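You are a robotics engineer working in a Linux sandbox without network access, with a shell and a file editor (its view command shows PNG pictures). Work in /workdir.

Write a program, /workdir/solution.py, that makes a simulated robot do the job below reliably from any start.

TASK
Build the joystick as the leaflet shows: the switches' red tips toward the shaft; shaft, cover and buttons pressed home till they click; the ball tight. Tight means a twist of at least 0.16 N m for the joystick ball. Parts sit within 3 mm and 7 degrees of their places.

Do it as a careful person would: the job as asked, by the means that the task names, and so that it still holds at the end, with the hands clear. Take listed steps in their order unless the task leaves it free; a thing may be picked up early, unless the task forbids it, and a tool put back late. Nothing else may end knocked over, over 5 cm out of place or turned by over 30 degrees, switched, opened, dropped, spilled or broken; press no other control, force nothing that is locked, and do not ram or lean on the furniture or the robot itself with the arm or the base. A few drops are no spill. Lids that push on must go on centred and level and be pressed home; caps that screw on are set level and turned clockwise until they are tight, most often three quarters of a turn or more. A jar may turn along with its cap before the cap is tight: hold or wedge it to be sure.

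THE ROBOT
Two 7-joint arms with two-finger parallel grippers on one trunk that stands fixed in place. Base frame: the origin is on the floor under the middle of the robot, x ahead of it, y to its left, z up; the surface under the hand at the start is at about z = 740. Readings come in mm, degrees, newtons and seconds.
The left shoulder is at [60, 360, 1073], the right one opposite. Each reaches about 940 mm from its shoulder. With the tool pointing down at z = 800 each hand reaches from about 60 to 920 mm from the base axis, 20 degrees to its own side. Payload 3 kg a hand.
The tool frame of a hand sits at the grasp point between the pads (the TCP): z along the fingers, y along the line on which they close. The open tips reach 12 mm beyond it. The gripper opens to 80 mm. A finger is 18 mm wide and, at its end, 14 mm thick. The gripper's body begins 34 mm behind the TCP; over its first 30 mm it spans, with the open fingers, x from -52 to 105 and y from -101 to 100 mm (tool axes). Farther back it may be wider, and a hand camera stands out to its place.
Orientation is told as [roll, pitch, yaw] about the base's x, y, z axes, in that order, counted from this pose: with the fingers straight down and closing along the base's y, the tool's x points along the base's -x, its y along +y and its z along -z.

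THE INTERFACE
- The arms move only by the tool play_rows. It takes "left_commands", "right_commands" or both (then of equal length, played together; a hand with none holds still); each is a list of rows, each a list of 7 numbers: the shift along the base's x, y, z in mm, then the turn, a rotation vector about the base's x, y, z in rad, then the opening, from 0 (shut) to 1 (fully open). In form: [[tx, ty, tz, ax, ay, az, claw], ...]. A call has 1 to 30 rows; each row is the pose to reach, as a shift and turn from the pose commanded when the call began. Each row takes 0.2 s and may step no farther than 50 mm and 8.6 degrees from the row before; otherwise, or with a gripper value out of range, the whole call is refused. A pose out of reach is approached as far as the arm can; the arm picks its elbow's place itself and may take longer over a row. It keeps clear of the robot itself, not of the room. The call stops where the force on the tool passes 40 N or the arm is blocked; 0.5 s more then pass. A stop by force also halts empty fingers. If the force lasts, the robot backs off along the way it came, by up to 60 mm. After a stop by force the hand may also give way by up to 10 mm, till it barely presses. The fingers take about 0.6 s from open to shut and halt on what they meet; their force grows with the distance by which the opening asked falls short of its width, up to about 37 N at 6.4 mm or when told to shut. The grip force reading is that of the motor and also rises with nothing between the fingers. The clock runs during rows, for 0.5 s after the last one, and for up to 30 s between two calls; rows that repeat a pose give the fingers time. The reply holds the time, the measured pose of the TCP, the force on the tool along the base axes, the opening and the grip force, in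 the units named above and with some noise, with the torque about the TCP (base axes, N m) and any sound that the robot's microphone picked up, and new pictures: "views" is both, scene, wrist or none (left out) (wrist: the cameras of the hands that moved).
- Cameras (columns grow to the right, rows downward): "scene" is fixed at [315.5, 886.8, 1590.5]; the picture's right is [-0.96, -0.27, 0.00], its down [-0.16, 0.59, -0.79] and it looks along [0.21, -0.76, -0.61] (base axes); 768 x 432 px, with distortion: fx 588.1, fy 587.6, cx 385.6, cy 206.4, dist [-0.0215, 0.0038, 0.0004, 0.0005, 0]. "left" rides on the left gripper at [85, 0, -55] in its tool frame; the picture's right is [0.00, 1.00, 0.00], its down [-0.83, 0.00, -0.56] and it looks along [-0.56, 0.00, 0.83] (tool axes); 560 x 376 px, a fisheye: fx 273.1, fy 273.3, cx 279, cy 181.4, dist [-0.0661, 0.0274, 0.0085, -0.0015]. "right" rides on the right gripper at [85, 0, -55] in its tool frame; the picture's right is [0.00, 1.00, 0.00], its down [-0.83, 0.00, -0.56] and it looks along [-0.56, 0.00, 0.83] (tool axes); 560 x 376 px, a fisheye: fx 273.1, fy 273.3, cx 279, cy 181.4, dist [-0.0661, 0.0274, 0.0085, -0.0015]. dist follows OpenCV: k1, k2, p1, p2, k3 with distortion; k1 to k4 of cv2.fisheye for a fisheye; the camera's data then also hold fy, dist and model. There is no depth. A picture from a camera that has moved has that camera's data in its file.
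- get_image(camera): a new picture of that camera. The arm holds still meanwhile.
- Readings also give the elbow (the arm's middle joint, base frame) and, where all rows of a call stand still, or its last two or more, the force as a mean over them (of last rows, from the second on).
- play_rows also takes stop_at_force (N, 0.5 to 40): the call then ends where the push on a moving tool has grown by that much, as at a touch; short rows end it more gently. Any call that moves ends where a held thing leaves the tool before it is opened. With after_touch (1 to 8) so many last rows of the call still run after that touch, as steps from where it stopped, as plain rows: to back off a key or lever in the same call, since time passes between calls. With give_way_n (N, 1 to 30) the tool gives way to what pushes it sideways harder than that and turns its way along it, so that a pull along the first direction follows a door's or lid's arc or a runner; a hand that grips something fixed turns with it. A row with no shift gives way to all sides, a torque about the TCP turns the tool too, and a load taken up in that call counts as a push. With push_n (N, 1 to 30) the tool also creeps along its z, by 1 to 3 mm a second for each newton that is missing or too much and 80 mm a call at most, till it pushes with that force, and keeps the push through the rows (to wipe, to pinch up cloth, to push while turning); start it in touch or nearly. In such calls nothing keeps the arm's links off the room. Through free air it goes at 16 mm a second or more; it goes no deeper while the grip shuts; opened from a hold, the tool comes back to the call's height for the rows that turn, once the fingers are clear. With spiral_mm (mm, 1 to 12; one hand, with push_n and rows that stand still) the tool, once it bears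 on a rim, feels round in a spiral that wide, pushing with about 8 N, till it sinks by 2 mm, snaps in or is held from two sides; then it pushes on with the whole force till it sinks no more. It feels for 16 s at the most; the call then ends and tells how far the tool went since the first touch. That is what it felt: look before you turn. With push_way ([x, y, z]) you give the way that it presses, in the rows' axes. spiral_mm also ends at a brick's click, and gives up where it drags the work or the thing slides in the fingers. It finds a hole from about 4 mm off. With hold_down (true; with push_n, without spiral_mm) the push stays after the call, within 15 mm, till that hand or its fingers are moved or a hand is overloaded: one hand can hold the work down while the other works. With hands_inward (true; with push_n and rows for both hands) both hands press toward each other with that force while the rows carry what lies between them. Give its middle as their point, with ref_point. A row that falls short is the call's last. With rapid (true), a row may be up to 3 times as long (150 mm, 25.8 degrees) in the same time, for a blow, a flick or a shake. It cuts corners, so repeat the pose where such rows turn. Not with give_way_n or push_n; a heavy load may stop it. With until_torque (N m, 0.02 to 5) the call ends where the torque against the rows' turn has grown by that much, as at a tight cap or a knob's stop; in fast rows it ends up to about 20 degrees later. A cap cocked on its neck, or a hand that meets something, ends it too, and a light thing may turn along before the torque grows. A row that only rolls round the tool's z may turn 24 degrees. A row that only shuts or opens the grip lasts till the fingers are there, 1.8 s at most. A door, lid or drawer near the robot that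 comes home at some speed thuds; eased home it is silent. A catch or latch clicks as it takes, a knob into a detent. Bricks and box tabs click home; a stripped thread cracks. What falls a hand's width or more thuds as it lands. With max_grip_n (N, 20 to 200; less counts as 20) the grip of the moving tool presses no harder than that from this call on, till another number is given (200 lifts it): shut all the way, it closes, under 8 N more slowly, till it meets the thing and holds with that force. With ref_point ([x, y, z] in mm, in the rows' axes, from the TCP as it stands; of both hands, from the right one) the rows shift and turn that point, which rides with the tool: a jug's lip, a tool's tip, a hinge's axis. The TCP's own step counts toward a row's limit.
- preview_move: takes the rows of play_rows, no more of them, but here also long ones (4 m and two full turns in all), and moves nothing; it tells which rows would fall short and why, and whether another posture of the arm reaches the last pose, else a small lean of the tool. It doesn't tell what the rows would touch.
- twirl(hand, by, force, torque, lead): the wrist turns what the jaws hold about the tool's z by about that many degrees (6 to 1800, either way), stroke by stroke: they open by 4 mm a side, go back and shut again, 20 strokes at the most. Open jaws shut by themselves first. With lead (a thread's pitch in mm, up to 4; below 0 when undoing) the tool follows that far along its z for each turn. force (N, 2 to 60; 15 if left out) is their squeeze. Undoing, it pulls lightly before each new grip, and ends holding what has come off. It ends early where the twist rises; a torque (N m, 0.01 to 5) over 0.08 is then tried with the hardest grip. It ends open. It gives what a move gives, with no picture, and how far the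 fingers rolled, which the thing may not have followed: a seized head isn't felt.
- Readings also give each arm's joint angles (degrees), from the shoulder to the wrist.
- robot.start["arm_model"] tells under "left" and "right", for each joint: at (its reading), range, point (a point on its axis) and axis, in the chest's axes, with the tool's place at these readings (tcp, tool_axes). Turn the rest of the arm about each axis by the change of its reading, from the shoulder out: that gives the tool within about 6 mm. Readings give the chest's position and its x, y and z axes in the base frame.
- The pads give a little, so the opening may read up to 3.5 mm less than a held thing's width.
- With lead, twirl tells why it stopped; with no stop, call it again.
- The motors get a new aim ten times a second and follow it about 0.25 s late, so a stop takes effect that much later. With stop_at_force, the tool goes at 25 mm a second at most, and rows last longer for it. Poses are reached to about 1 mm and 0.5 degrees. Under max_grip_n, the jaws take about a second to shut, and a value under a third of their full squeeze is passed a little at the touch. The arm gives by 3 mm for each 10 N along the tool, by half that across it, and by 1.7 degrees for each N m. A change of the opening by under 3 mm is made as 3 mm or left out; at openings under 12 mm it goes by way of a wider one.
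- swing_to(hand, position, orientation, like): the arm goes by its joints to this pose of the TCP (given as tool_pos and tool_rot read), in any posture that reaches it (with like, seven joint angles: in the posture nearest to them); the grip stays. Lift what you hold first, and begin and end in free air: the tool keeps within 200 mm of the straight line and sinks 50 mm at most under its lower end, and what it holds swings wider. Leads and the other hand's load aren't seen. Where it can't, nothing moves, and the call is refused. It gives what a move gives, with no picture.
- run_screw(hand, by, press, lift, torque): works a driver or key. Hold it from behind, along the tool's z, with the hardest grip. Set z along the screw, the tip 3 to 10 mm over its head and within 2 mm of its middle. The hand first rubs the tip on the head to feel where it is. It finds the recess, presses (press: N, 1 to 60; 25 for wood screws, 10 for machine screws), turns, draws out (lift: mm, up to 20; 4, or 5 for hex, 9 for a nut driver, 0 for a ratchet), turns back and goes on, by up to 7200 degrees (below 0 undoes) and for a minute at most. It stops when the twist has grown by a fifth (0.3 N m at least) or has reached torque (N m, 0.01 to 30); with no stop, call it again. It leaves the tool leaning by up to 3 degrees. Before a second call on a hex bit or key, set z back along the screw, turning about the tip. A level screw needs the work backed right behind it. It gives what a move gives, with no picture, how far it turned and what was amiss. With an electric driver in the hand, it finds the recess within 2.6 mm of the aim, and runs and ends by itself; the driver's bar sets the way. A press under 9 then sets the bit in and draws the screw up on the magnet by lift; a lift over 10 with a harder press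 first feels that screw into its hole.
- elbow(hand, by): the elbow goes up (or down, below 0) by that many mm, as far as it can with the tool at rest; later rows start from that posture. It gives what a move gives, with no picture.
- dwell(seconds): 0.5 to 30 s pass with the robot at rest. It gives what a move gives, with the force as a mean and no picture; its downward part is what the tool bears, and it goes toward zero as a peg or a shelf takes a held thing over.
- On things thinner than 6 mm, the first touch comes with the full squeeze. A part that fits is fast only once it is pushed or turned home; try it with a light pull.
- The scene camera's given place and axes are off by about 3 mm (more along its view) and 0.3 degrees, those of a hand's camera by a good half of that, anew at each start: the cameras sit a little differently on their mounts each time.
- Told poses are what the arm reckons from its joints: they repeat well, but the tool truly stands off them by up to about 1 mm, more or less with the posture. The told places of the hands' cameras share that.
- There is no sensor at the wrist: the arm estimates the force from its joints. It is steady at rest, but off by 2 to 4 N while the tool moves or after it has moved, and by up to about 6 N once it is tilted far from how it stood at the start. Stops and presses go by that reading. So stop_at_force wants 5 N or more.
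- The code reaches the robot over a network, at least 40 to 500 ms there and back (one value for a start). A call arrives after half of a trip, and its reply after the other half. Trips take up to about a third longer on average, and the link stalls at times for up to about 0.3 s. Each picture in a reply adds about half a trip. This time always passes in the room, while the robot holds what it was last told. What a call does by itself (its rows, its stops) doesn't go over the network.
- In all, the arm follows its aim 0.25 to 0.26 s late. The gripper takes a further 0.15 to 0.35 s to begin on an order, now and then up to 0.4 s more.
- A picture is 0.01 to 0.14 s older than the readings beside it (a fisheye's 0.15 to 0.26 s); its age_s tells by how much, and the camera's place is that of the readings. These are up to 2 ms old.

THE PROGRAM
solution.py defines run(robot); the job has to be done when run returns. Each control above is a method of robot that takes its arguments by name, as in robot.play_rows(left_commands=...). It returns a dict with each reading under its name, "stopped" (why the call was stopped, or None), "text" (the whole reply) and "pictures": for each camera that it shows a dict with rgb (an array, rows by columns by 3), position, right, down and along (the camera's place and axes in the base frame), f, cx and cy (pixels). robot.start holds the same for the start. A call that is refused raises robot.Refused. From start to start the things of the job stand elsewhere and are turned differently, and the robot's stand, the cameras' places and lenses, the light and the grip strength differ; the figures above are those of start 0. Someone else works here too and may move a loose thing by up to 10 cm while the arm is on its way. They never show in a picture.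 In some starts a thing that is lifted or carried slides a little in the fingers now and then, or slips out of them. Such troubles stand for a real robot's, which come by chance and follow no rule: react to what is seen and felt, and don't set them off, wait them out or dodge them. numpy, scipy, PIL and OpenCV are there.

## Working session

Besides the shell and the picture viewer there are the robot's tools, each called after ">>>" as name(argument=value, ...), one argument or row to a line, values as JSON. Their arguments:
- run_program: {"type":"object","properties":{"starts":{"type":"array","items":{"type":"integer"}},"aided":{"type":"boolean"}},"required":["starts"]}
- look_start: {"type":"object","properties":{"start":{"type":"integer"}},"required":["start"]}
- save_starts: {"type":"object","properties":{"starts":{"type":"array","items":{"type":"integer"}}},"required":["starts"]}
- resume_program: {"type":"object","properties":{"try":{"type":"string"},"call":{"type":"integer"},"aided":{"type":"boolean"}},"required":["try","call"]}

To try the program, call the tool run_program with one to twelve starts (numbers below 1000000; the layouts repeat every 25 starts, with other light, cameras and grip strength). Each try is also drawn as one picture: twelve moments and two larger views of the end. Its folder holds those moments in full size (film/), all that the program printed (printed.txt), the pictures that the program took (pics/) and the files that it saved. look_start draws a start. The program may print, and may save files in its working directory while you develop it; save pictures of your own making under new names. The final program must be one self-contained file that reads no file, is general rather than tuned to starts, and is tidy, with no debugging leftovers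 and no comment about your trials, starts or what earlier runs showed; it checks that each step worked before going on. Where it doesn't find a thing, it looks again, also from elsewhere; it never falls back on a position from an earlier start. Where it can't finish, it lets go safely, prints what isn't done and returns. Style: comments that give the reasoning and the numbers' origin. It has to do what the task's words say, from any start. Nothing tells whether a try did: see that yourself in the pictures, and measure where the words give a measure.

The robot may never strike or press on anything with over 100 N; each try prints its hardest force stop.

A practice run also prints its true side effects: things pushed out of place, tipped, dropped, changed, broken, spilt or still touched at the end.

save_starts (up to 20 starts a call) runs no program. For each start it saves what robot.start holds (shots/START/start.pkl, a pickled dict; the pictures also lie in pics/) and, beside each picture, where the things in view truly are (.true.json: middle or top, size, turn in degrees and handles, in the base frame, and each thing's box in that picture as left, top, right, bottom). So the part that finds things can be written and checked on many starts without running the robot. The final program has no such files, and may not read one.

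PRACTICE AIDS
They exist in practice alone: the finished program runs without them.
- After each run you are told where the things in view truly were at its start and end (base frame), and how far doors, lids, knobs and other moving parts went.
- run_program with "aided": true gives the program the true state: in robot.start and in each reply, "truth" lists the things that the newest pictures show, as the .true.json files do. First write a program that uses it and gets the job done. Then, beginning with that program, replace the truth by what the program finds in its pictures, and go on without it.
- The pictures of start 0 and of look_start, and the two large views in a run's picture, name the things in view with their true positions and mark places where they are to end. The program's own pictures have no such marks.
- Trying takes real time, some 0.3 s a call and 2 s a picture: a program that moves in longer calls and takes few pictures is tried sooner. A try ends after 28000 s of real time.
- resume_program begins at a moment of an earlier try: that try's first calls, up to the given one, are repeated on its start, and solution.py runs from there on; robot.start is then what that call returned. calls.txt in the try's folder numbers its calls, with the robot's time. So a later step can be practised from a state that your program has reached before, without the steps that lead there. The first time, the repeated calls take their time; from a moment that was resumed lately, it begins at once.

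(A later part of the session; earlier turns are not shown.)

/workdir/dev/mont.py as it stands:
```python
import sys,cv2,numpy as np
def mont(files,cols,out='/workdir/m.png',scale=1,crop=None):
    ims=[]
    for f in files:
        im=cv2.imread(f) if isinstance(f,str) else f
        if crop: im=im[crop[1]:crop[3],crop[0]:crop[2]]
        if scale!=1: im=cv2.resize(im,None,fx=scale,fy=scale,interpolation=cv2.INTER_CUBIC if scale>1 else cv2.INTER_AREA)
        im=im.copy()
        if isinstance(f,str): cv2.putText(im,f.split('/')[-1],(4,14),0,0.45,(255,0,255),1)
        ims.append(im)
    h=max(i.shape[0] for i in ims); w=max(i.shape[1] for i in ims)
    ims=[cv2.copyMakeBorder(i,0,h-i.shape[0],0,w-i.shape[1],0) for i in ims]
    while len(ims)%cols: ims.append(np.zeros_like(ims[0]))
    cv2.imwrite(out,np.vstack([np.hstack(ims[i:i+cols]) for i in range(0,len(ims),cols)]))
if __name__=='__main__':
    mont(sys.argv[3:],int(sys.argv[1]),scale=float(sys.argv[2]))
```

```bash
cd /workdir && cat src/c_vision.py src/d_finding.py
```

```text
# -------------------------------------------------------------------------------- seeing

LENS_CIRCLE = 270  # px from the picture's middle; the fisheye's corners are black
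EDGE_CONTRAST = 0.02  # least change per px, as a share of the brightness, that is an edge

# Edges as found in a view: their places, by how many px each moves per mm, how many px off and
# how clearly it was found, and the share of them that is in view.
Edges = namedtuple('Edges', 'points gain miss clear share')


def shade(rgb):
    """log(R/G), log(B/G) and log(G); the 8 keeps the grain of dark pixels from counting."""
    return np.log(rgb + 8) @ np.float32([[1, 0, 0], [-1, -1, 1], [0, 1, 0]])


class View:
    """One picture of a hand camera, with what hides things in it."""

    def __init__(self, picture, mount, tool, opening):
        self.rgb = picture['rgb'].astype(np.float32)
        u, _, vt = np.linalg.svd(np.array([picture[k] for k in ('right', 'down', 'along')]).T)
        self.told = Pose(u @ vt, picture['position'])
        self.pose = self.told @ mount
        self.focal = np.array([picture['f'], picture['fy']])
        self.centre = np.array([picture['cx'], picture['cy']])
        self.dist = picture['dist']
        self.tool = tool
        self.hand = hand_solids(opening)[:7]
        # The mat is the one large thing of a dull green: green exceeds red by a tenth or so.
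        shades = shade(self.rgb[::4, ::4].reshape(-1, 3))
        mat = shades[(shades[:, 0] > -0.35) & (shades[:, 0] < -0.02) & (shades[:, 1] < -0.1)]
        self.mat = np.median(mat, 0) if len(mat) > 200 else np.array([-0.14, -0.28, 4.8])

    def stretch(self, angle):
        return 1 + angle ** 2 * np.polyval(self.dist[::-1], angle ** 2)

    def pixels(self, points):
        q = (points - self.pose.p) @ self.pose.R
        r = np.hypot(q[..., 0], q[..., 1]) + 1e-9
        angle = np.minimum(np.arctan2(r, q[..., 2]), 1.4)
        return q[..., :2] * (angle * self.stretch(angle) / r)[..., None] * self.focal + self.centre

    def sample(self, uv, how=cv2.INTER_LINEAR):
        uv = uv.astype(np.float32)
        return cv2.remap(self.rgb, uv[..., 0], uv[..., 1], how, borderMode=cv2.BORDER_REPLICATE)

    def has_colour(self, rgb, name):
        low, high = np.array(COLOURS[name]).T + self.mat
        shades = shade(rgb)
        return np.all((shades > low) & (shades < high), axis=-1)

    def shows(self, points, others=()):
        """Which points are in the picture, and behind neither the hand nor one of `others`."""
        uv = self.pixels(points)
        seen = ((np.linalg.norm(uv - self.centre, axis=1) < LENS_CIRCLE)
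                & np.all((uv > 4) & (uv < np.array(self.rgb.shape[1::-1]) - 5), axis=1))
        for pose, solids, grow in [(self.tool, self.hand, 1.5),
                                   *[(t.pose, t.kind.solids, 0.4) for t in others]]:
            start, eye = pose.inverse @ points[seen], pose.inverse @ self.pose.p
            seen[seen] = ~np.any([s.hides(start, eye, grow) for s in solids], 0)
        return seen

    def outline(self, kind, pose):
        """A part's edges: their places, pixels, outward normals in the picture, and tones."""
        points, along, out, tones = kind.outline(pose.inverse @ self.pose.p)
        points = pose @ points
        uv = self.pixels(points)
        normal = unit(self.pixels(points + 0.1 * along @ pose.R.T) - uv)[:, ::-1] * (1, -1)
        outward = self.pixels(points + 0.1 * out @ pose.R.T) - uv
        return points, uv, normal * np.sign(np.sum(normal * outward, 1))[:, None], tones

    def measure(self, kind, pose, reach, others=()):
        """Looks for each of a part's edges within `reach` px of where the pose puts it."""
        points, uv, normal, tones = self.outline(kind, pose)
        seen = self.shows(points, others)
        if not seen.any():
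            return Edges(np.zeros((0, 3)), np.zeros((0, 3)), np.zeros(0), np.zeros(0), 0.0)
        points, uv, normal, tones = points[seen], uv[seen], normal[seen], tones[seen]
        steps = np.arange(-reach - 2, reach + 2.01, 0.25)
        across = uv[:, None] + steps[:, None] * normal[:, None]
        along = normal[:, None, ::-1] * (1, -1)
        profile = sum(self.sample(across + k * along, cv2.INTER_CUBIC) for k in (-0.7, 0, 0.7)) / 3
        slope = 4 * ndimage.gaussian_filter1d(profile, 2, axis=1, order=1)
        strength = edge_strength(-slope, tones[:, None]) / (profile.mean((1, 2))[:, None] + 30)
        # Of two edges of like strength, the one nearer to where the model has it wins.
        peak = np.argmax((strength * (1 - 0.3 * abs(steps) / reach))[:, 8:-8], axis=1) + 8
        rows = np.arange(len(peak))
        peak += np.sign(strength[rows, peak + 1] - strength[rows, peak - 1]).astype(int) * (
            strength[rows, peak] < np.maximum(strength[rows, peak - 1], strength[rows, peak + 1]))
        before, top, after = (strength[rows, peak + k] for k in (-1, 0, 1))
        miss = steps[peak] + 0.125 * np.clip(
            (before - after) / np.minimum(before - 2 * top + after, -1e-9), -2, 2)
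        clear = (top >= np.maximum(before, after)) * np.clip(top / EDGE_CONTRAST - 1, 0, 1)
        gain = np.stack([np.sum((self.pixels(points + 0.1 * axis) - uv) * normal, 1) * 10
                         for axis in (X, Y, Z)], axis=1)
        return Edges(points, gain, miss, clear, seen.mean())


def edge_strength(change, tones):
    """How much of a change in colour, outside to inside, speaks for an edge of these tones."""
    return np.where(tones.any(-1), np.sum(change * tones, -1),
                    np.linalg.norm(change, axis=-1) / np.sqrt(3))


def robust_step(rows, miss, clear, reach, spread, offset):
    """A Gauss-Newton step that discounts stray edges. `spread` is how far each unknown may lie
    from its first guess (0: it is known), and `offset` how far it has gone already."""
    free = spread > 0
    rows, prior = rows[:, free], 1 / spread[free] ** 2
    step = np.zeros(free.sum())
    for _ in range(4):
        # Neighbouring samples of an edge share their errors, so each counts as good to 1 px.
        weight = clear / (1 + ((miss - rows @ step) / (0.3 * reach)) ** 2)
        step = np.linalg.solve(rows.T * weight @ rows + np.diag(prior),
                               rows.T @ (weight * miss) - prior * offset[free])
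    full = np.zeros(len(spread))
    full[free] = step
    return full


def fit(views, kind, pose, shift=(8, 8, 0), twist=(0, 0, 10), reaches=(4, 3, 2, 1.5), others=(),
        axes=np.eye(3)):
    """Moves a part's model onto its edges in the views, by about `shift` along `axes` and
    `twist` about them at the most. Returns the part with its score."""
    spread = np.r_[shift, np.radians(twist)]
    offset = np.zeros(6)
    for reach in reaches:
        found = [view.measure(kind, pose, reach, others) for view in views]
        points, gain, miss, clear = map(np.concatenate, list(zip(*found))[:4])
        if len(points) < 8 or max(edges.share for edges in found) < 0.25:
            return Thing(kind, pose, 0.0)
        middle = pose @ kind.middle
        rows = np.c_[gain @ axes, np.cross(points - middle, gain) @ axes]
        step = robust_step(rows, miss, clear, reach, spread, offset)
        offset += step
        pose = pose.stepped(np.r_[axes @ step[:3], axes @ step[3:]], middle)
    agreement = np.mean(clear * (abs(miss - rows @ step) < 1))
    return Thing(kind, pose, agreement * colour_match(views, Thing(kind, pose), others))


def colour_match(views, thing, others=()):
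    """1 if the part has its colours at three quarters of its marks or more, else less."""
    match = 1.0
    for name, points in thing.kind.marks:
        points = thing.pose @ points
        hits = np.concatenate([view.has_colour(view.sample(view.pixels(points)[None])[0], name)
                               [view.shows(points, [thing, *others])] for view in views])
        # A mark that is out of sight counts for a little less than one that is borne out.
        match = min(match, hits.mean() / 0.75 if len(hits) else 0.9)
    return match


def calibrate(views, base):
    """Finds how the camera truly sits on its mount. A fault of the mount turns along with the
    hand and the base does not, so views of the base from several sides tell them apart. That
    leaves out the height, which is why the base's height has to be known."""
    spread = np.r_[5, 5, 0, 0, 0, 0.1, 2, 2, 2, np.radians([0.25] * 3)]
    mount, offset = Pose(), np.zeros(12)
    for reach in (6, 5, 4, 3, 2, 1.5, 1.5):
        rows, misses, clears = [], [], []
        for view in views:
            view.pose = view.told @ mount
            points, gain, miss, clear = view.measure(BASE, base, reach)[:4]
            rows.append(np.c_[gain, np.cross(points - base.p, gain), -gain @ view.pose.R,
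                              -np.cross(points - view.pose.p, gain) @ view.pose.R])
            misses.append(miss)
            clears.append(clear)
        step = robust_step(np.vstack(rows), np.concatenate(misses), np.concatenate(clears),
                           reach, spread, offset)
        offset += step
        base = base.stepped(step[:6], base.p)
        mount = mount @ Pose().stepped(step[6:], np.zeros(3))
    for view in views:
        view.pose = view.told @ mount
    return mount, base


def search(view, kind, pose, pivot, span):
    """The best of a coarse grid of turns about the vertical through `pivot` and of shifts of up
    to `span`: a start from which the fit finds its way."""
    px_per_mm = view.focal[0] / np.linalg.norm(pivot - view.pose.p)
    blur = 2.5  # px to either side of an edge at which its colours are compared
    grid = np.arange(-span, span + 0.1, span / np.ceil(span * px_per_mm / blur))
    shifts = np.array([(x, y, 0) for x in grid for y in grid])
    reach = kind.radius + apart(kind.middle, kind.spot[0])
    turns = np.arange(0, kind.symmetry or 1, min(12, np.degrees(2 * blur / px_per_mm / reach)))
    best = (-np.inf, pose)
    for angle in turns:
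        turned = pose.stepped(np.r_[0, 0, 0, Z * np.radians(angle)], pivot)
        points, uv, normal, tones = view.outline(kind, turned)
        uv = uv + (view.pixels(pivot + shifts) - view.pixels(pivot))[:, None]
        inside, outside = view.sample(uv - blur * normal), view.sample(uv + blur * normal)
        contrast = edge_strength(inside - outside, tones) / ((inside + outside).mean(-1) + 60)
        merit = np.clip(contrast * 10, -0.5, 1).mean(1)
        if merit.max() > best[0]:
            best = (merit.max(), turned + shifts[merit.argmax()])
    return best[1]


class TopView:
    """A view redrawn as a map of a level plane."""
    CELL = 2.0

    def __init__(self, view, z, xs, ys, others=()):
        self.view = view
        self.points = np.stack([*np.meshgrid(xs, ys, indexing='ij'),
                                np.full((len(xs), len(ys)), z)], axis=-1)
        self.rgb = view.sample(view.pixels(self.points))
        coarse = self.points[::2, ::2]
        seen = view.shows(coarse.reshape(-1, 3), others).reshape(coarse.shape[:2])
        self.seen = np.kron(ndimage.binary_erosion(seen), np.ones((2, 2), bool))[:len(xs), :len(ys)]

    def spots(self, radius, mix, least):
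        """Places where a disc stands out from the ring round it, the clearest first."""
        cells = radius / self.CELL
        r = np.hypot(*np.ogrid[-int(1.5 * cells + 1):int(1.5 * cells + 1) + 1,
                               -int(1.5 * cells + 1):int(1.5 * cells + 1) + 1])
        tone, seen = np.log(self.rgb + 8) @ np.float32(mix), self.seen.astype(np.float32)
        means, known = [], self.seen
        for patch in (r < 0.9 * cells, (r > 1.15 * cells) & (r < 1.5 * cells + 1)):
            patch = np.float32(patch / patch.sum())
            share = cv2.filter2D(seen, -1, patch, borderType=cv2.BORDER_CONSTANT)
            means.append(cv2.filter2D(tone * seen, -1, patch, borderType=cv2.BORDER_CONSTANT)
                         / (share + 1e-6))
            known = known & (share > 0.6)
        merit = (means[0] - means[1]) * known
        peaks = (merit > least) & (merit == ndimage.maximum_filter(merit, int(2 * cells) | 1))
        return self.points[peaks][np.argsort(-merit[peaks])]


# ------------------------------------------------------------------------------- finding

LOOSE_KINDS = (COVER, BLOCK, SHAFT, WASHER, BALL, BUTTON, BUSH, SLEEVE, SWITCH)
SURE = 0.45  # the score from which a part counts as found


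def top_view(view, z):
    """A level plane as far as the camera looks down on it at more than about 35 degrees."""
    size = 1.3 * (view.pose.p[2] - z)
    middle = view.pose.p + 0.3 * size * view.pose.R[:, 2]
    return TopView(view, z, *(c + np.arange(-size, size, TopView.CELL) for c in middle[:2]))


def rest_heights(kind, table):
    return [table + BLOCK_Z] if kind in (SHAFT, WASHER) else [table]


def refit(views, thing, lift=0.0, reaches=(4, 3, 2, 1.5), others=()):
    """Fits a part that rests where it is: it may have shifted, turned, and risen by `lift`."""
    return fit(views, thing.kind, thing.pose, (8, 8, lift), (0, 0, 10 * bool(thing.kind.symmetry)),
               reaches, others)


def could_be(view, guess, pivot):
    """A quick test that spares the search: each of the part's colours shows near `pivot`."""
    for name, points in guess.kind.marks:
        size = np.linalg.norm(guess.pose @ points - pivot, axis=1).max() + 4
        x, y = np.meshgrid(*[np.linspace(-size, size, 25)] * 2)
        near = view.sample(view.pixels(pivot + np.stack([x, y, 0 * x], -1)))
        if view.has_colour(near, name).sum() < 3:
            return False
    return True


def notice(view, kinds, table):
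    """Everything in one view that looks like a part of these kinds."""
    top, found = top_view(view, table + 12), []
    for kind in kinds:
        spot, radius, mix, least = kind.spot
        for place in top.spots(radius, mix, least):
            for z in rest_heights(kind, table):
                ray = place - view.pose.p
                pivot = view.pose.p + ray * (z + spot[2] - view.pose.p[2]) / ray[2]
                guess = Thing(kind, Pose(p=pivot - spot))
                if not could_be(view, guess, pivot):
                    continue
                start = search(view, kind, guess.pose, pivot, 3 + radius / 4)
                # A switch's outline is nearly the same both ways round; its tip's colour decides.
                for angle in (0, np.pi) if kind is SWITCH else (0,):
                    guess.pose = start.stepped(np.r_[0, 0, 0, Z * angle], pivot)
                    found.append(refit([view], guess, reaches=(3, 2, 1.5)))
    return [thing for thing in found if thing.score > SURE]


def identify(views, kinds, table):
    """The parts that hold up in all the views, the likeliest first. Printed pictures of parts,
    as on the leaflet, don't: they are not at the height of the table, so they seem to wander."""
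    things = []
    for guess in sorted((t for v in views for t in notice(v, kinds, table)), key=lambda t: -t.score):
        if not any(t.kind is guess.kind and apart(t.middle, guess.middle) < 5
                   and abs(wrap(t.pose.yaw - guess.pose.yaw)) < 20 for t in things):
            things.append(refit(views, guess, reaches=(3, 2, 2)))
    return sorted((t for t in things if t.score > 0.7 * SURE), key=lambda t: -t.score)
```

```bash
cd /workdir && cat src/e_arm.py dev/util.py dev/tail_survey.py dev/t4.py
```

```text
# -------------------------------------------------------------------------------- the arms

DOWN = np.diag([-1.0, 1.0, -1.0])  # the tool's axes at roll = pitch = yaw = 0
CAMERA = np.array([85.0, 0.0, -55.0])  # its place in the tool frame
WIDE = 80.0  # the gripper's full opening
ROW_TURN = 8.0  # a row may turn by 8.6 degrees


class Trouble(Exception):
    """A step did not go as planned."""


def facing(yaw, lean=0):
    """A tool orientation. At yaw 0 the camera is on the robot's side of the fingers; a lean
    turns the fingers toward the camera's side."""
    return turn(Z, yaw) @ turn(Y, lean) @ DOWN


def swing_and_yaw(R):
    """Splits a tool orientation into a yaw and the swing (a rotation vector) that follows it."""
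    axis = np.cross(-Z, R[:, 2])
    swing = unit(axis) * np.arctan2(np.linalg.norm(axis), -R[2, 2])
    return swing, bearing((Rotation.from_rotvec(-swing).as_matrix() @ R @ DOWN)[:, 0])


class Arm:
    """One arm. Rows count from the pose last commanded, so that pose is kept as `aim`."""

    def __init__(self, robot, side):
        self.robot, self.side = robot, side
        self.sign = 1 if side == 'left' else -1
        self.shoulder = np.array([60.0, 360.0 * self.sign, 1073.0])
        self.mount = Pose()  # how the camera sits off its told place
        self.held = None  # the part in the fingers, with its pose in the tool frame
        self.note(robot.start)
        self.aim, self.opening = self.tool, WIDE

    def note(self, reply):
        self.reply = reply
        angles = reply[self.side + '_tool_rot']
        self.tool = Pose(Rotation.from_euler('xyz', angles, degrees=True).as_matrix() @ DOWN,
                         reply[self.side + '_tool_pos'])
        self.width = reply[self.side + '_width']

    def wrist_roll(self, pose):
        """About how far the last joint is from the middle of its range of 2 x 164 degrees."""
        return wrap(swing_and_yaw(pose.R)[1] - bearing(pose.p - self.shoulder) + 45 * self.sign)

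    def spare_reach(self, pose):
        """How much farther the arm could stretch. By the arm model the wrist's joints cross
        207 mm behind the TCP and 88 mm to the side, and 719 mm from the shoulder at most."""
        wrist = (pose @ (0, 0, -207) - self.shoulder) @ pose.R
        return 719 - np.hypot(np.hypot(wrist[0], wrist[1]) - 88, wrist[2])

    def reaches(self, pose):
        return self.spare_reach(pose) > 4 and abs(self.wrist_roll(pose)) < 160

    def within_reach(self, pose):
        """The pose, drawn toward the shoulder as far as is needed."""
        while self.spare_reach(pose) < 8:
            pose = pose + 5 * unit((self.shoulder - pose.p) * (1, 1, 0))
        return pose

    def path(self, start, end, step):
        """Poses in a straight line, turning the way round that the wrist allows."""
        (swing0, yaw0), (swing1, yaw1) = swing_and_yaw(start.R), swing_and_yaw(end.R)
        roll = (self.wrist_roll(end) - self.wrist_roll(start)
                + bearing(end.p - self.shoulder) - bearing(start.p - self.shoulder))
        spin = np.hypot(roll, np.degrees(np.linalg.norm(swing1 - swing0)))
        n = int(max(1, np.ceil(np.linalg.norm(end.p - start.p) / step), np.ceil(spin / ROW_TURN)))
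        # Half steps at both ends keep the hand from jerking what it carries.
        shares = np.r_[0.5, np.arange(1, n), n - 0.5, n] / n if n > 1 else [1.0]
        return [Pose(Rotation.from_rotvec(swing0 + t * (swing1 - swing0)).as_matrix()
                     @ facing(yaw0 + t * roll), start.p + t * (end.p - start.p)) for t in shares]

    def rows(self, poses):
        return {self.side + '_commands': [
            np.r_[pose.p - self.aim.p, Rotation.from_matrix(pose.R @ self.aim.R.T).as_rotvec(),
                  self.opening / WIDE].tolist() for pose in poses]}

    def play(self, poses, **options):
        """Runs through the poses. Returns False if the call was stopped on the way."""
        for first in range(0, len(poses), 30):
            self.note(self.robot.play_rows(**self.rows(poses[first:first + 30]), views='none',
                                           **options))
            self.aim = poses[first:first + 30][-1]
            if self.reply['stopped']:
                self.aim = self.tool
                return False
        return True

    def move(self, pose, step=None):
        """A straight move through free air."""
        for _ in range(2):
            if not self.play(self.path(self.aim, pose, step or (30 if self.held else 45))):
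                raise Trouble(f'the {self.side} arm was stopped: {self.reply["stopped"]}')
            if np.linalg.norm(self.tool.p - pose.p) < 2.5:
                return
            # After a press the commanded pose is not known exactly. In free air the hand is on it.
            self.aim = self.tool
        raise Trouble(f'the {self.side} arm falls short of {pose.p.round()}')

    def set_opening(self, opening):
        self.opening = opening
        self.play([self.aim] * 3)

    def look(self):
        picture = self.robot.get_image(camera=self.side)['pictures'][self.side]
        return View(picture, self.mount, self.tool, self.width)

import sys,pickle,json; sys.path.insert(0,'/workdir/dev')
from main import *
from mont import mont
CAMPOSE=Pose(np.array([[0,1,0],[-0.827,0,-0.562],[-0.562,0,0.827]]).T,(85,0,-55))
u_,_,v_=np.linalg.svd(CAMPOSE.R); CAMPOSE.R=u_@v_
def mkview(p,mount=Pose(),w=80):
    v=View(p,mount,None,w); v.tool=v.told@CAMPOSE.inverse; return v
def draw(v,things,sc=3,pad=25,others=(),full=False,label=''):
    uvs=[];oks=[]
    for t in things:
        P,uv,n,tn=v.outline(t.kind,t.pose); s=v.shows(P,others); uvs.append(uv); oks.append(s)
    uv=np.vstack(uvs) if uvs else np.zeros((0,2)); ok=np.concatenate(oks) if oks else []
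    if full: lo=np.array([0,0]); hi=np.array([560,376])
    else: lo=np.clip(uv.min(0)-pad,0,(540,356)).astype(int); hi=np.clip(uv.max(0)+pad,(20,20),(560,376)).astype(int)
    im=cv2.resize(v.rgb[lo[1]:hi[1],lo[0]:hi[0],::-1].astype(np.uint8),None,fx=sc,fy=sc,interpolation=cv2.INTER_CUBIC)
    for u,o in zip(uv,ok): cv2.circle(im,tuple(np.round((u-lo+0.5)*sc-0.5).astype(int).tolist()),1 if sc>1.5 else 0,(255,255,0) if o else (255,0,255),-1)
    if label: cv2.putText(im,label,(3,12),0,0.4,(255,255,255))
    return im
def ps(t): return f'{t.kind.name} ({t.pose.p[0]:.2f},{t.pose.p[1]:.2f},{t.pose.p[2]:.2f}) yaw {t.pose.yaw:.1f} tilt {t.pose.tilt:.1f} s={t.score:.2f}'
NAMES={'micro switch':SWITCH,'centring bush':BUSH,'dust washer':WASHER,'shaft sleeve':SLEEVE,'joystick shaft':SHAFT,'joystick cover':COVER,'fire button':BUTTON,'joystick ball':BALL,'joystick base':BASE,'parts block':BLOCK}
def truths(ts):
    d={}
    for t in ts:
        if t['name'] in NAMES:
            k=NAMES[t['name']]; R=turn(Z,t['yaw']); p=np.array(t['centre'])-R@k.middle
            d[(k.name,tuple(t['centre']))]=Thing(k,Pose(R,p))
    return list(d.values())
def loadsurvey(d):
    log=pickle.load(open(d+'/log.pkl','rb'))
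    V={n:View(p,Pose(),Pose(R,t),w) for n,p,R,t,w,_ in log}
    return V,truths([t for l in log for t in l[5]])
import glob
SURV=['runs/012_start1']+sorted(glob.glob('runs/013_*'))

import pickle
def run(robot):
    L,A=Arm(robot,'left'),Arm(robot,'right'); log=[]
    def shot(name):
        r=robot.get_image(camera='right'); log.append((name,r['pictures']['right'],A.tool.R,A.tool.p,A.width,r.get('truth')))
    L.move(Pose(facing(0),(330,420,1060)))
    def cam(p,yaw,lean):
        R=facing(yaw,lean); A.move(A.within_reach(Pose(R,np.array(p)-R@CAMERA)))
    cam((480,-180,1120),0,12); shot('first')
    b=np.array([t['centre'] for t in log[-1][5] if t['name']=='joystick base'][0]); b[2]=740
    for y in (240,90,-80,-230): cam(b+[-120,y,310],0,20); shot(f's{y}')
    for y in (-150,0,150): cam(b+[-20,y,280],0,2); shot(f't{y}')
    s=b+[0,25,0]
    az=bearing(s-A.shoulder)
    for yaw in (-100,-10,80,170):
        R=facing(az+yaw,0); p=A.within_reach(Pose(R,s+[0,0,115]+R@(-45,0,0)))
        if yaw==-100: A.move(p+[0,0,60])
        A.move(p); shot(f'c{yaw}')
    pickle.dump(log,open('log.pkl','wb'))
from util import *
import time,collections
res=collections.defaultdict(list); out={}
for d in SURV:
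    V,T=loadsurvey(d); t0=time.time()
    b=max(notice(V['first'],[BASE],740),key=lambda t:t.score)
    cv=[v for n,v in V.items() if n[0]=='c']
    m,bp=calibrate(cv,b.pose)
    vs=[v for n,v in V.items() if n[0] in 'st']
    for v in vs: v.pose=v.told@m
    F=identify(vs,LOOSE_KINDS,740); out[d]=(m,bp,[(f.kind.name,f.pose,f.score) for f in F])
    print(d,m.p.round(2),round(time.time()-t0,1),'missed',[t.kind.name for t in T if t.kind is not BASE and min((apart(f.middle,t.middle) for f in F if t.kind is f.kind),default=99)>4])
    for f in F:
        e,t=min(((apart(f.middle,t.middle),t) for t in T if t.kind is f.kind),key=lambda x:x[0])
        ok=e<4 and (not f.kind.symmetry or abs(wrap(f.pose.yaw-t.pose.yaw))<8)
        near=min(T,key=lambda t:apart(f.middle,t.middle))
        res[f.kind.name].append((ok,f.score,e,d[-7:],f.middle.round()[:2].tolist(),near.kind.name,round(apart(near.middle,f.middle))))
for k,r in res.items():
    g=np.array([x[1:3] for x in r if x[0]]); b=sorted([x for x in r if not x[0]],key=lambda x:-x[1])
    print(k,len(g),'score',np.percentile(g[:,0],[0,25,50,90]).round(2),'err',np.percentile(g[:,1],[50,95]).round(1),'| false',len(b),[(round(x[1],2),*x[3:]) for x in b[:4]])
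pickle.dump(out,open('dev/surv.pkl','wb'))
```

View /workdir/start0/pics/000_scene.png

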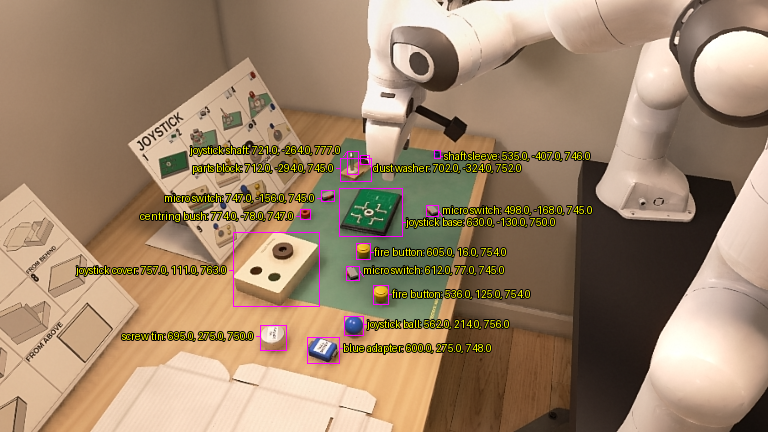

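```bash
cd /workdir && ls runs runs/013_start3 && cat dev/t5.py dev/mont.py dev/lib1.py && cat runs/008_start0/calls.txt | head -70
```

```text
runs:
002_start1
004_start20
005_start0
006_start0
007_start0
008_start0
009_start0
010_start0
011_start2
012_start1
012_start7
013_start10
013_start13
013_start14
013_start15
013_start20
013_start23
013_start3
013_start5
013_start7
013_start9

runs/013_start3:
calls.txt
film
film.png
log.pkl
pics
printed.txt
solution.py
from util import *
import main
out=pickle.load(open('dev/surv.pkl','rb'))
for gamma in (1,1.5,2.2):
  print('gamma',gamma); rows={}
  for d in SURV:
    V,T=loadsurvey(d); m,bp,F=out[d]
    for v in V.values(): v.pose=v.told@m
    def g(v):
        import copy; w=copy.copy(v); w.rgb=(128*(v.rgb/128)**gamma).astype(np.float32); return w
    for t in T:
        if t.kind in (BALL,BUSH,SLEEVE,BUTTON,WASHER,SWITCH,BASE):
            v=g(min([v for n,v in V.items() if (n[0]=='c')==(t.kind is BASE)],key=lambda v:apart(v.pose.p,t.middle)))
            t3=refit([v],t); e=v.measure(t.kind,t3.pose,2); ok=e.clear>0
            rows.setdefault(t.kind.name,[]).append((np.median(e.miss[ok]) if ok.any() else 0,np.mean(abs(e.miss[ok]-np.median(e.miss[ok]))),e.clear.mean()))
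  for k,r in rows.items(): r=np.array(r); print(f'  {k:7} bias {r[:,0].mean():.2f} sd {r[:,0].std():.2f} scatter {r[:,1].mean():.2f} clear {r[:,2].mean():.2f} min {r[:,2].min():.2f}')
import sys,cv2,numpy as np
def mont(files,cols,out='/workdir/m.png',scale=1,crop=None):
    ims=[]
    for f in files:
        im=cv2.imread(f) if isinstance(f,str) else f
        if crop: im=im[crop[1]:crop[3],crop[0]:crop[2]]
        if scale!=1: im=cv2.resize(im,None,fx=scale,fy=scale,interpolation=cv2.INTER_CUBIC if scale>1 else cv2.INTER_AREA)
        im=im.copy()
        if isinstance(f,str): cv2.putText(im,f.split('/')[-1],(4,14),0,0.45,(255,0,255),1)
        ims.append(im)
    h=max(i.shape[0] for i in ims); w=max(i.shape[1] for i in ims)
    ims=[cv2.copyMakeBorder(i,0,h-i.shape[0],0,w-i.shape[1],0) for i in ims]
    while len(ims)%cols: ims.append(np.zeros_like(ims[0]))
    cv2.imwrite(out,np.vstack([np.hstack(ims[i:i+cols]) for i in range(0,len(ims),cols)]))
if __name__=='__main__':
    mont(sys.argv[3:],int(sys.argv[1]),scale=float(sys.argv[2]))
import numpy as np, cv2, pickle, builtins
from scipy.spatial.transform import Rotation as Rot
_f=open('log.txt','w')
def print(*a): builtins.print(*a,file=_f,flush=True)
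R0=np.diag([-1.,1.,-1.])
def rpy2R(r): return Rot.from_euler('xyz',r,degrees=True).as_matrix()@R0
def ori(yaw=0,pitch=0,roll=0): return rpy2R([roll,pitch,yaw])
CAM=np.array([85.,0,-55]); ALONG=np.array([-0.562,0,0.827])
class Arm:
    def __init__(s,robot,side,log):
        s.robot=robot; s.side=side; s.log=log; s.take(robot.start)
        s.claw=min(1,s.w/80); s.sync()
    def sync(s): s.c=s.p.copy(); s.C=s.R.copy()
    def take(s,r):
        s.r=r; s.p=np.array(r[s.side+'_tool_pos']); s.R=rpy2R(r[s.side+'_tool_rot']); s.w=r[s.side+'_width']; s.F=np.array(r[s.side+'_contact_force'])
        return r
    def say(s):
        r=s.r
        print(s.side[0],r['clock'],s.p.tolist(),'e',(s.p-s.c).round(1).tolist(),np.degrees(Rot.from_matrix(s.R@s.C.T).as_rotvec()).round(1).tolist(),'w',s.w,r[s.side+'_finger_force'],'F',s.F.tolist(),'Mz',r[s.side+'_moment'][2],r['stopped'] or '',*[l for l in r['text'].split('\n') if not l.startswith(('left_','right_','clock','chest','stopped')) and 'joints allow' not in l])
    def play(s,rows,**k):
        k.setdefault('views','none')
        r=s.take(s.robot.play_rows(**{s.side+'_commands':[[float(v) for v in x] for x in rows]},**k))
        s.c=s.c+rows[-1][:3]; s.C=Rot.from_rotvec(rows[-1][3:6]).as_matrix()@s.C
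        s.say()
        if r['stopped'] or 'push_n' in k or np.linalg.norm(s.p-s.c)>3: s.sync()
        return r
    def go(s,p=None,R=None,claw=None,step=40,**k):
        p=s.c if p is None else np.array(p,float); R=s.C if R is None else R
        if claw is not None: s.claw=claw
        while True:
            d=p-s.c; rv=Rot.from_matrix(R@s.C.T).as_rotvec()
            n=int(max(1,np.ceil(np.linalg.norm(d)/step),np.ceil(np.degrees(np.linalg.norm(rv))/8)))
            m=min(n,30)
            r=s.play([[*(d*i/n),*(rv*i/n),s.claw] for i in range(1,m+1)],**k)
            if m==n or r['stopped']: return r
    def shot(s,name):
        r=s.robot.get_image(camera=s.side); p=r['pictures'][s.side]
        s.log.append((name,p,{k:v for k,v in r.items() if k!='pictures'}))
        cv2.imwrite(f'x_{name}.png',p['rgb'][...,::-1])
        pickle.dump(s.log,open('log.pkl','wb'))
        return p
    def grip(s,claw,**k):
        s.claw=claw; return s.play([[0,0,0,0,0,0,claw]]*3,**k)
    def up(s,z,**k): return s.go([s.c[0],s.c[1],z],**k)
    def push(s,f,n=10,**k): return s.play([[0,0,0,0,0,0,s.claw]]*n,push_n=f,**k)
1 2.8 s play_rows
2 5.4 s play_rows
3 6.5 s play_rows
4 7.3 s play_rows
5 8.2 s play_rows
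6 9.1 s play_rows
7 9.2 s get_image
8 10.2 s play_rows
9 11.1 s play_rows
10 11.9 s play_rows
11 12.8 s play_rows
12 12.9 s get_image
13 14.7 s play_rows
14 14.8 s get_image
15 15.9 s play_rows
16 16.1 s get_image
17 18.0 s play_rows
18 18.9 s play_rows
19 19.8 s play_rows
20 20.6 s play_rows
21 21.5 s play_rows
22 21.7 s get_image
23 23.9 s play_rows
24 24.0 s get_image
25 25.8 s play_rows
26 26.6 s play_rows
27 26.8 s get_image
28 27.9 s play_rows
29 29.6 s play_rows
30 30.7 s play_rows
31 31.6 s play_rows
32 32.4 s play_rows
33 33.3 s play_rows
34 33.5 s get_image
35 34.4 s play_rows
36 35.5 s play_rows
37 36.3 s play_rows
38 37.2 s play_rows
39 37.4 s get_image
40 39.1 s play_rows
41 39.3 s get_image
42 40.4 s play_rows
43 40.6 s get_image
44 42.3 s play_rows
45 43.2 s play_rows
46 44.0 s play_rows
47 44.9 s play_rows
48 45.8 s play_rows
49 45.9 s get_image
50 48.1 s play_rows
51 48.2 s get_image
52 51.0 s play_rows
53 51.1 s get_image
54 53.8 s play_rows
55 54.9 s play_rows
56 55.0 s get_image
57 56.6 s play_rows
58 57.8 s play_rows
59 58.7 s play_rows
60 59.6 s play_rows
61 60.5 s play_rows
62 60.6 s get_image
63 61.6 s play_rows
64 62.5 s play_rows
65 63.3 s play_rows
66 64.2 s play_rows
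67 64.4 s get_image
68 66.1 s play_rows
69 66.3 s get_image
70 67.8 s play_rows
```

```bash
cd /workdir && for r in 008 009 010; do echo == $r; sed -n '/^def run/,$p' runs/${r}_start0/solution.py; ls runs/${r}_start0 | tr '\n' ' '; done; tail -50 runs/008_start0/log.txt | cut -c1-200; cat runs/009_start0/log.txt | cut -c1-220 | tail -30
```

```text
== 008
def run(robot):
    log=[]; L=Arm(robot,'left',log); A=Arm(robot,'right',log)
    S=np.array([629.8,-105.2])
    P=[735.6,11.2]; R=ori(79)
    L.go([*P,900],R,claw=0.75); L.up(810); L.shot('co_pre'); L.up(791); L.grip(0); L.shot('co_grip'); L.up(880); L.shot('co_lift')
    L.go([680,0,880],ori(0)); L.go([S[0],S[1],880],ori(-90)); L.shot('co_over'); L.up(840); L.shot('co_over2')
    L.up(790,stop_at_force=8,step=3); L.shot('co_down'); L.up(L.c[2]-15,stop_at_force=28,step=1); L.shot('co_pushed'); L.grip(0.75); L.up(880); L.shot('co_done')
    L.go([450,330,1050],ori())
    for P,H in [([604.9,16.2],S+[-21,-66]),]:
        R=ori(0); A.go([*P,880],R,claw=0.6); A.up(790); A.shot('bt_pre'); A.up(770); A.grip(0); A.shot('bt_grip'); A.up(860); 
        A.go([*H,860],ori(90)); A.up(825); A.shot('bt_over'); A.up(785,stop_at_force=8,step=2); A.shot('bt_down'); A.up(A.c[2]-15,stop_at_force=28,step=1); A.shot('bt_pushed'); A.grip(0.6); A.up(860); A.shot('bt_done')
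    P=[701.3,-323.8]; R=ori(-18.5)
    A.go([*P,860],R,claw=0.7); A.up(780); A.shot('wa_pre'); A.up(759); A.grip(0.42,max_grip_n=20); A.shot('wa_grip'); A.grip(0,max_grip_n=20); A.shot('wa_grip2'); A.up(860)
    A.go([*S,860],ori(0)); A.up(835); A.shot('wa_over'); A.up(800,stop_at_force=8,step=2); A.shot('wa_down'); A.grip(0.6); A.up(860); A.shot('wa_done')
    P=[534.8,-406.7]; R=ori(0)
    A.go([*P,860],R,claw=0.4); A.up(780); A.shot('sl_pre'); A.up(757); A.grip(0,max_grip_n=20); A.shot('sl_grip'); A.up(860)
    A.go([*S,860],ori(0)); A.up(842); A.shot('sl_over'); A.up(808,stop_at_force=8,step=2); A.shot('sl_down'); A.grip(0.4); A.up(860); A.shot('sl_done')
    A.go([500,-430,1000])
    P=[562,214]; R=ori(0)
    L.go([*P,860],R,claw=0.7); L.up(790); L.shot('ba_pre'); L.up(758); L.grip(0); L.shot('ba_grip'); L.up(880)
    L.go([*S,880],ori(-60)); L.up(845); L.shot('ba_over'); L.up(815,stop_at_force=6,step=1.5); L.shot('ba_down')
calls.txt film film.png log.pkl log.txt pics printed.txt solution.py x_ba_down.png x_ba_grip.png x_ba_over.png x_ba_pre.png x_bt_done.png x_bt_down.png x_bt_grip.png x_bt_over.png x_bt_pre.png x_bt_pushed.png x_co_done.png x_co_down.png x_co_grip.png x_co_lift.png x_co_over.png x_co_over2.png x_co_pre.png x_co_pushed.png x_sl_done.png x_sl_down.png x_sl_grip.png x_sl_over.png x_sl_pre.png x_wa_done.png x_wa_down.png x_wa_grip.png x_wa_grip2.png x_wa_over.png x_wa_pre.png == 009
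def run(robot):
    log=[]; L=Arm(robot,'left',log); A=Arm(robot,'right',log)
    for i in range(3):
        r=L.take(robot.twirl(hand='left',by=720,force=20,torque=0.25,lead=1.0)); L.sync(); L.say(); print(r['left_moment'],r['left_tool_rot'],[k for k in r]); L.shot(f'tw{i}')
    L.up(880,claw=0.7); L.shot('done')
calls.txt film film.png log.pkl log.txt pics printed.txt solution.py x_done.png x_tw0.png x_tw1.png x_tw2.png == 010
def run(robot):
    log=[]; L=Arm(robot,'left',log); A=Arm(robot,'right',log)
    for i in range(3):
        r=L.take(robot.twirl(hand='left',by=720,force=20,torque=0.25,lead=1.0)); L.sync(); L.say(); print(r['left_moment'],r['left_tool_rot']); L.shot(f'tw{i}')
        print([(t['name'],t['centre'],t.get('yaw')) for t in r.get('truth',[]) if t['name'] in('joystick ball','joystick cover')])
    L.up(880,claw=0.7); L.shot('done')
calls.txt film film.png log.pkl log.txt pics printed.txt solution.py x_done.png x_tw0.png x_tw1.png x_tw2.png l 155.5 [734.9, 10.8, 879.0] e [-0.7, -0.4, -1.0] [0.1, -0.0, -0.1] w 38.6 37.0 F [1.0, 0.1, -1.7] Mz 0.02 
l 158.4 [679.6, -0.1, 880.3] e [-0.4, -0.1, 0.3] [-0.1, -0.0, 0.4] w 38.6 37.5 F [0.9, 0.5, -0.8] Mz -0.1 
l 161.5 [630.6, -105.0, 879.8] e [0.8, 0.2, -0.2] [0.1, 0.0, 0.3] w 38.6 37.2 F [-0.2, -0.9, -0.7] Mz -0.02 
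l 162.8 [629.6, -105.5, 839.9] e [-0.2, -0.3, -0.1] [0.1, -0.1, 0.3] w 38.6 36.8 F [-1.9, -0.8, -1.1] Mz 0.0 
l 166.9 [629.8, -105.6, 799.9] e [0.0, -0.4, 9.9] [-0.2, -0.0, 0.3] w 38.6 36.5 F [-0.1, -0.9, 0.9] Mz -0.02 stopped in row 16 (left hand): the force on the tool changed by as much as was asked; the c
l 171.0 [630.1, -105.9, 798.8] e [0.3, -0.3, 13.9] [-0.0, 0.1, -0.2] w 38.6 37.2 F [-1.7, -0.3, 0.4] Mz -0.06 stopped in row 15 (left hand): the force on the tool changed by as much as was asked; the 
l 172.9 [629.8, -105.0, 798.8] e [-0.3, 0.9, 0.0] [0.0, 0.0, 0.0] w 60.5 0.0 F [-1.2, 0.2, 0.8] Mz 0.06 
l 174.1 [629.3, -104.9, 880.0] e [-0.8, 1.0, 0.0] [0.2, 0.0, 0.0] w 60.5 0.0 F [-1.1, 0.0, -0.4] Mz -0.1 
l 177.7 [449.3, 330.5, 1049.9] e [-0.7, 0.5, -0.1] [0.0, 0.3, -0.2] w 60.5 0.1 F [-0.3, -0.9, 0.8] Mz -0.01 
r 180.7 [604.5, 16.5, 880.2] e [-0.4, 0.3, 0.2] [-0.2, 0.1, 0.1] w 47.6 0.1 F [-1.2, -0.2, 0.1] Mz 0.07 
r 182.0 [605.0, 16.3, 790.7] e [0.1, 0.1, 0.7] [0.0, 0.0, 0.1] w 47.6 0.0 F [-1.0, 0.0, -0.5] Mz 0.06 
r 183.1 [605.2, 16.5, 770.8] e [0.3, 0.3, 0.8] [0.0, 0.0, 0.1] w 47.6 0.1 F [-1.1, 0.5, 1.1] Mz 0.12 
r 184.8 [605.0, 16.3, 770.3] e [0.1, 0.1, 0.3] [0.0, 0.0, 0.1] w 27.4 37.0 F [-1.1, 0.3, 0.4] Mz 0.1 
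r 186.3 [604.4, 16.5, 860.5] e [-0.5, 0.3, 0.5] [0.0, 0.0, 0.1] w 27.4 37.1 F [-0.4, -0.4, -2.0] Mz 0.02 
r 189.4 [607.9, -170.4, 859.7] e [-0.9, 0.8, -0.3] [-0.1, -0.1, -0.4] w 27.4 37.0 F [-0.1, 0.9, -0.2] Mz 0.09 
r 190.2 [608.9, -170.5, 825.7] e [0.1, 0.7, 0.7] [-0.1, -0.2, 0.0] w 27.4 37.0 F [-0.5, 0.7, 0.3] Mz 0.05 
r 194.1 [608.8, -171.7, 801.2] e [0.0, -0.5, 16.2] [-0.1, 0.0, 0.0] w 27.4 37.3 F [-1.6, -1.8, -1.0] Mz 0.03 stopped in row 15 (right hand): the force on the tool changed by as much as was asked; the 
r 198.0 [609.0, -170.9, 797.4] e [0.2, 0.8, 11.2] [-0.1, -0.3, 0.1] w 27.4 36.7 F [-10.9, -4.5, 23.5] Mz 0.08 
r 200.7 [608.9, -170.8, 797.5] e [-0.1, 0.1, 0.1] [-0.0, 0.1, 0.1] w 48.4 0.0 F [-0.4, 0.5, -0.1] Mz 0.07 
r 201.8 [608.6, -171.3, 849.1] e [-0.4, -0.4, -10.9] [-0.0, 0.1, -0.0] w 48.4 0.1 F [-1.6, -0.5, -1.0] Mz 0.02 
r 205.5 [701.1, -322.9, 860.7] e [-0.2, 0.9, 0.7] [0.0, -0.2, -0.2] w 56.6 0.1 F [-1.7, 1.3, -1.7] Mz 0.04 
r 206.7 [701.7, -323.6, 780.0] e [0.4, 0.2, 0.0] [0.1, -0.1, -0.1] w 56.6 0.1 F [-0.9, 0.3, -1.0] Mz -0.06 
r 207.8 [701.5, -323.5, 761.8] e [0.2, 0.3, 2.8] [0.4, -0.3, 0.0] w 56.3 0.0 F [-4.7, 0.4, 6.7] Mz 0.12 
r 210.1 [701.2, -323.8, 759.1] e [-0.1, 0.0, 0.1] [0.2, -0.2, -0.2] w 33.3 13.3 F [-2.3, 0.2, -0.8] Mz 0.05 
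r 211.6 [701.3, -323.9, 759.1] e [0.0, -0.1, 0.1] [0.1, -0.3, -0.2] w 33.0 18.2 F [-2.0, 0.0, -1.0] Mz 0.05 
r 213.1 [701.3, -323.5, 859.7] e [0.0, 0.3, -0.3] [0.2, -0.2, -0.2] w 33.0 17.7 F [-1.8, 0.6, -1.4] Mz -0.06 
r 215.0 [629.9, -104.7, 860.4] e [0.1, 0.5, 0.4] [0.1, -0.3, -0.3] w 33.0 18.1 F [-1.4, -0.4, -0.2] Mz 0.16 
r 215.9 [629.8, -104.7, 835.3] e [0.0, 0.5, 0.3] [0.2, -0.3, -0.4] w 33.0 18.7 F [-1.6, -0.2, -0.8] Mz 0.08 
r 219.1 [629.1, -104.6, 818.3] e [-0.7, 0.6, 18.3] [0.2, -0.3, -0.4] w 33.0 17.9 F [-2.1, 0.6, -0.7] Mz 0.01 stopped in row 12 (right hand): the force on the tool changed by as much as was asked; the 
r 221.0 [629.8, -104.5, 818.3] e [0.7, 0.1, 0.0] [0.0, 0.0, 0.0] w 47.9 0.0 F [-1.1, 0.8, -1.1] Mz 0.06 
r 222.1 [629.9, -105.1, 859.1] e [0.8, -0.5, -0.9] [0.0, 0.0, 0.0] w 47.9 0.1 F [-1.5, 0.9, -1.0] Mz 0.14 
r 224.6 [535.3, -407.0, 859.9] e [0.5, -0.3, -0.1] [0.0, -0.1, 0.2] w 33.0 0.1 F [-1.5, 1.3, -0.7] Mz -0.05 
r 225.7 [535.2, -406.6, 779.5] e [0.4, 0.1, -0.5] [-0.2, 0.1, 0.1] w 33.0 0.0 F [-1.7, 0.1, 0.4] Mz 0.04 
r 226.8 [535.7, -407.0, 756.9] e [0.9, -0.3, -0.1] [-0.2, -0.0, 0.0] w 33.0 0.0 F [-1.2, 0.7, 0.3] Mz 0.12 
r 229.1 [535.5, -407.0, 756.8] e [0.7, -0.3, -0.2] [-0.2, -0.0, 0.2] w 14.3 18.0 F [-1.5, 0.9, 0.0] Mz 0.15 
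r 230.8 [535.1, -406.8, 859.3] e [0.3, -0.1, -0.7] [-0.1, 0.1, 0.2] w 14.3 17.6 F [-2.6, 0.5, -1.9] Mz 0.03 
r 233.0 [630.2, -105.5, 860.4] e [0.4, -0.3, 0.4] [-0.2, -0.0, 0.2] w 14.3 17.8 F [-1.5, -0.6, -0.8] Mz 0.03 
r 233.9 [630.2, -105.1, 842.2] e [0.4, 0.1, 0.2] [-0.1, -0.1, 0.2] w 14.3 17.6 F [-2.0, -0.3, -0.2] Mz 0.22 
r 238.1 [630.9, -105.0, 816.7] e [1.1, 0.2, 8.7] [-0.2, -0.0, 0.2] w 14.3 17.7 F [-0.6, 0.6, 0.3] Mz 0.13 stopped in row 16 (right hand): the force on the tool changed by as much as was asked; the com
r 240.0 [630.9, -105.0, 816.7] e [0.0, 0.0, 0.0] [0.0, 0.0, 0.0] w 32.2 0.1 F [-0.8, 0.3, 0.0] Mz 0.08 
r 241.0 [630.2, -105.4, 859.9] e [-0.7, -0.4, -0.1] [0.0, 0.0, 0.0] w 32.2 0.1 F [-2.2, -0.2, -0.8] Mz -0.01 
r 244.1 [499.5, -430.7, 999.5] e [-0.5, -0.7, -0.5] [0.2, 0.0, 0.1] w 32.2 0.1 F [-0.6, 0.6, -0.6] Mz 0.06 
l 246.2 [561.6, 214.6, 860.1] e [-0.4, 0.6, 0.1] [0.2, 0.5, -0.2] w 56.6 0.0 F [-1.0, 0.1, 1.1] Mz 0.04 
l 247.2 [560.8, 214.2, 790.3] e [-1.2, 0.2, 0.3] [0.1, 0.4, -0.2] w 56.6 0.0 F [0.3, 0.6, 0.8] Mz -0.02 
l 248.5 [561.4, 214.4, 758.7] e [-0.6, 0.4, 0.7] [0.1, 0.4, -0.2] w 56.6 0.0 F [-0.8, 0.3, 1.5] Mz -0.04 
l 250.2 [561.2, 214.6, 758.6] e [-0.8, 0.6, 0.6] [0.1, 0.4, -0.2] w 33.3 37.0 F [-0.7, 0.3, 1.7] Mz -0.04 
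l 251.9 [561.0, 214.6, 879.4] e [-1.0, 0.6, -0.6] [0.1, 0.5, -0.2] w 33.3 37.1 F [-0.4, 0.4, -1.0] Mz -0.15 
l 254.3 [628.9, -105.0, 880.5] e [-0.9, 0.2, 0.5] [0.6, -0.0, -0.2] w 33.3 36.7 F [-0.9, 0.3, -1.9] Mz -0.03 
l 255.3 [629.5, -104.9, 845.7] e [-0.3, 0.3, 0.7] [0.6, -0.0, -0.1] w 33.3 37.0 F [-0.9, 0.0, -0.2] Mz 0.0 
l 258.3 [629.9, -104.9, 835.7] e [0.1, 0.3, 20.7] [0.2, 0.4, -0.1] w 33.3 37.1 F [-0.5, -0.3, 0.5] Mz -0.05 stopped in row 10 (left hand): the force on the tool changed by as much as was asked; the co
l 303.1 [628.8, -104.5, 835.9] e [0.0, 0.0, 0.0] [0.0, 0.0, 0.0] w 51.8 0.0 F [-1.2, 0.3, 0.9] Mz -0.06  fingers rolled: 720.0 strokes: 5
[-0.05, -0.16, -0.06] [-1.0, 0.0, 119.2] ['stopped', 'text', 'clock', 'left_tool_pos', 'left_tool_rot', 'left_contact_force', 'left_mean force', 'left_moment', 'left_width', 'left_finger_force', 'left_joint angles', 'lef
l 357.3 [628.4, -103.3, 833.6] e [0.0, 0.0, 0.0] [0.0, 0.0, 0.0] w 51.5 0.1 F [0.1, 0.4, 0.1] Mz -0.06  fingers rolled: 720.0 strokes: 5
[-0.13, 0.09, -0.06] [-0.4, 0.2, 119.0] ['stopped', 'text', 'clock', 'left_tool_pos', 'left_tool_rot', 'left_contact_force', 'left_mean force', 'left_moment', 'left_width', 'left_finger_force', 'left_joint angles', 'left
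l 411.2 [628.1, -104.1, 832.0] e [0.0, 0.0, 0.0] [0.0, 0.0, 0.0] w 52.1 0.1 F [0.4, -0.3, 1.3] Mz -0.06  fingers rolled: 720.0 strokes: 5
[0.04, -0.03, -0.06] [0.4, 0.3, 118.6] ['stopped', 'text', 'clock', 'left_tool_pos', 'left_tool_rot', 'left_contact_force', 'left_mean force', 'left_moment', 'left_width', 'left_finger_force', 'left_joint angles', 'left_
l 412.5 [627.3, -103.7, 880.3] e [-0.8, 0.4, 0.3] [-0.1, -0.0, -0.0] w 56.0 0.1 F [-0.5, 0.3, 0.5] Mz -0.03 
```

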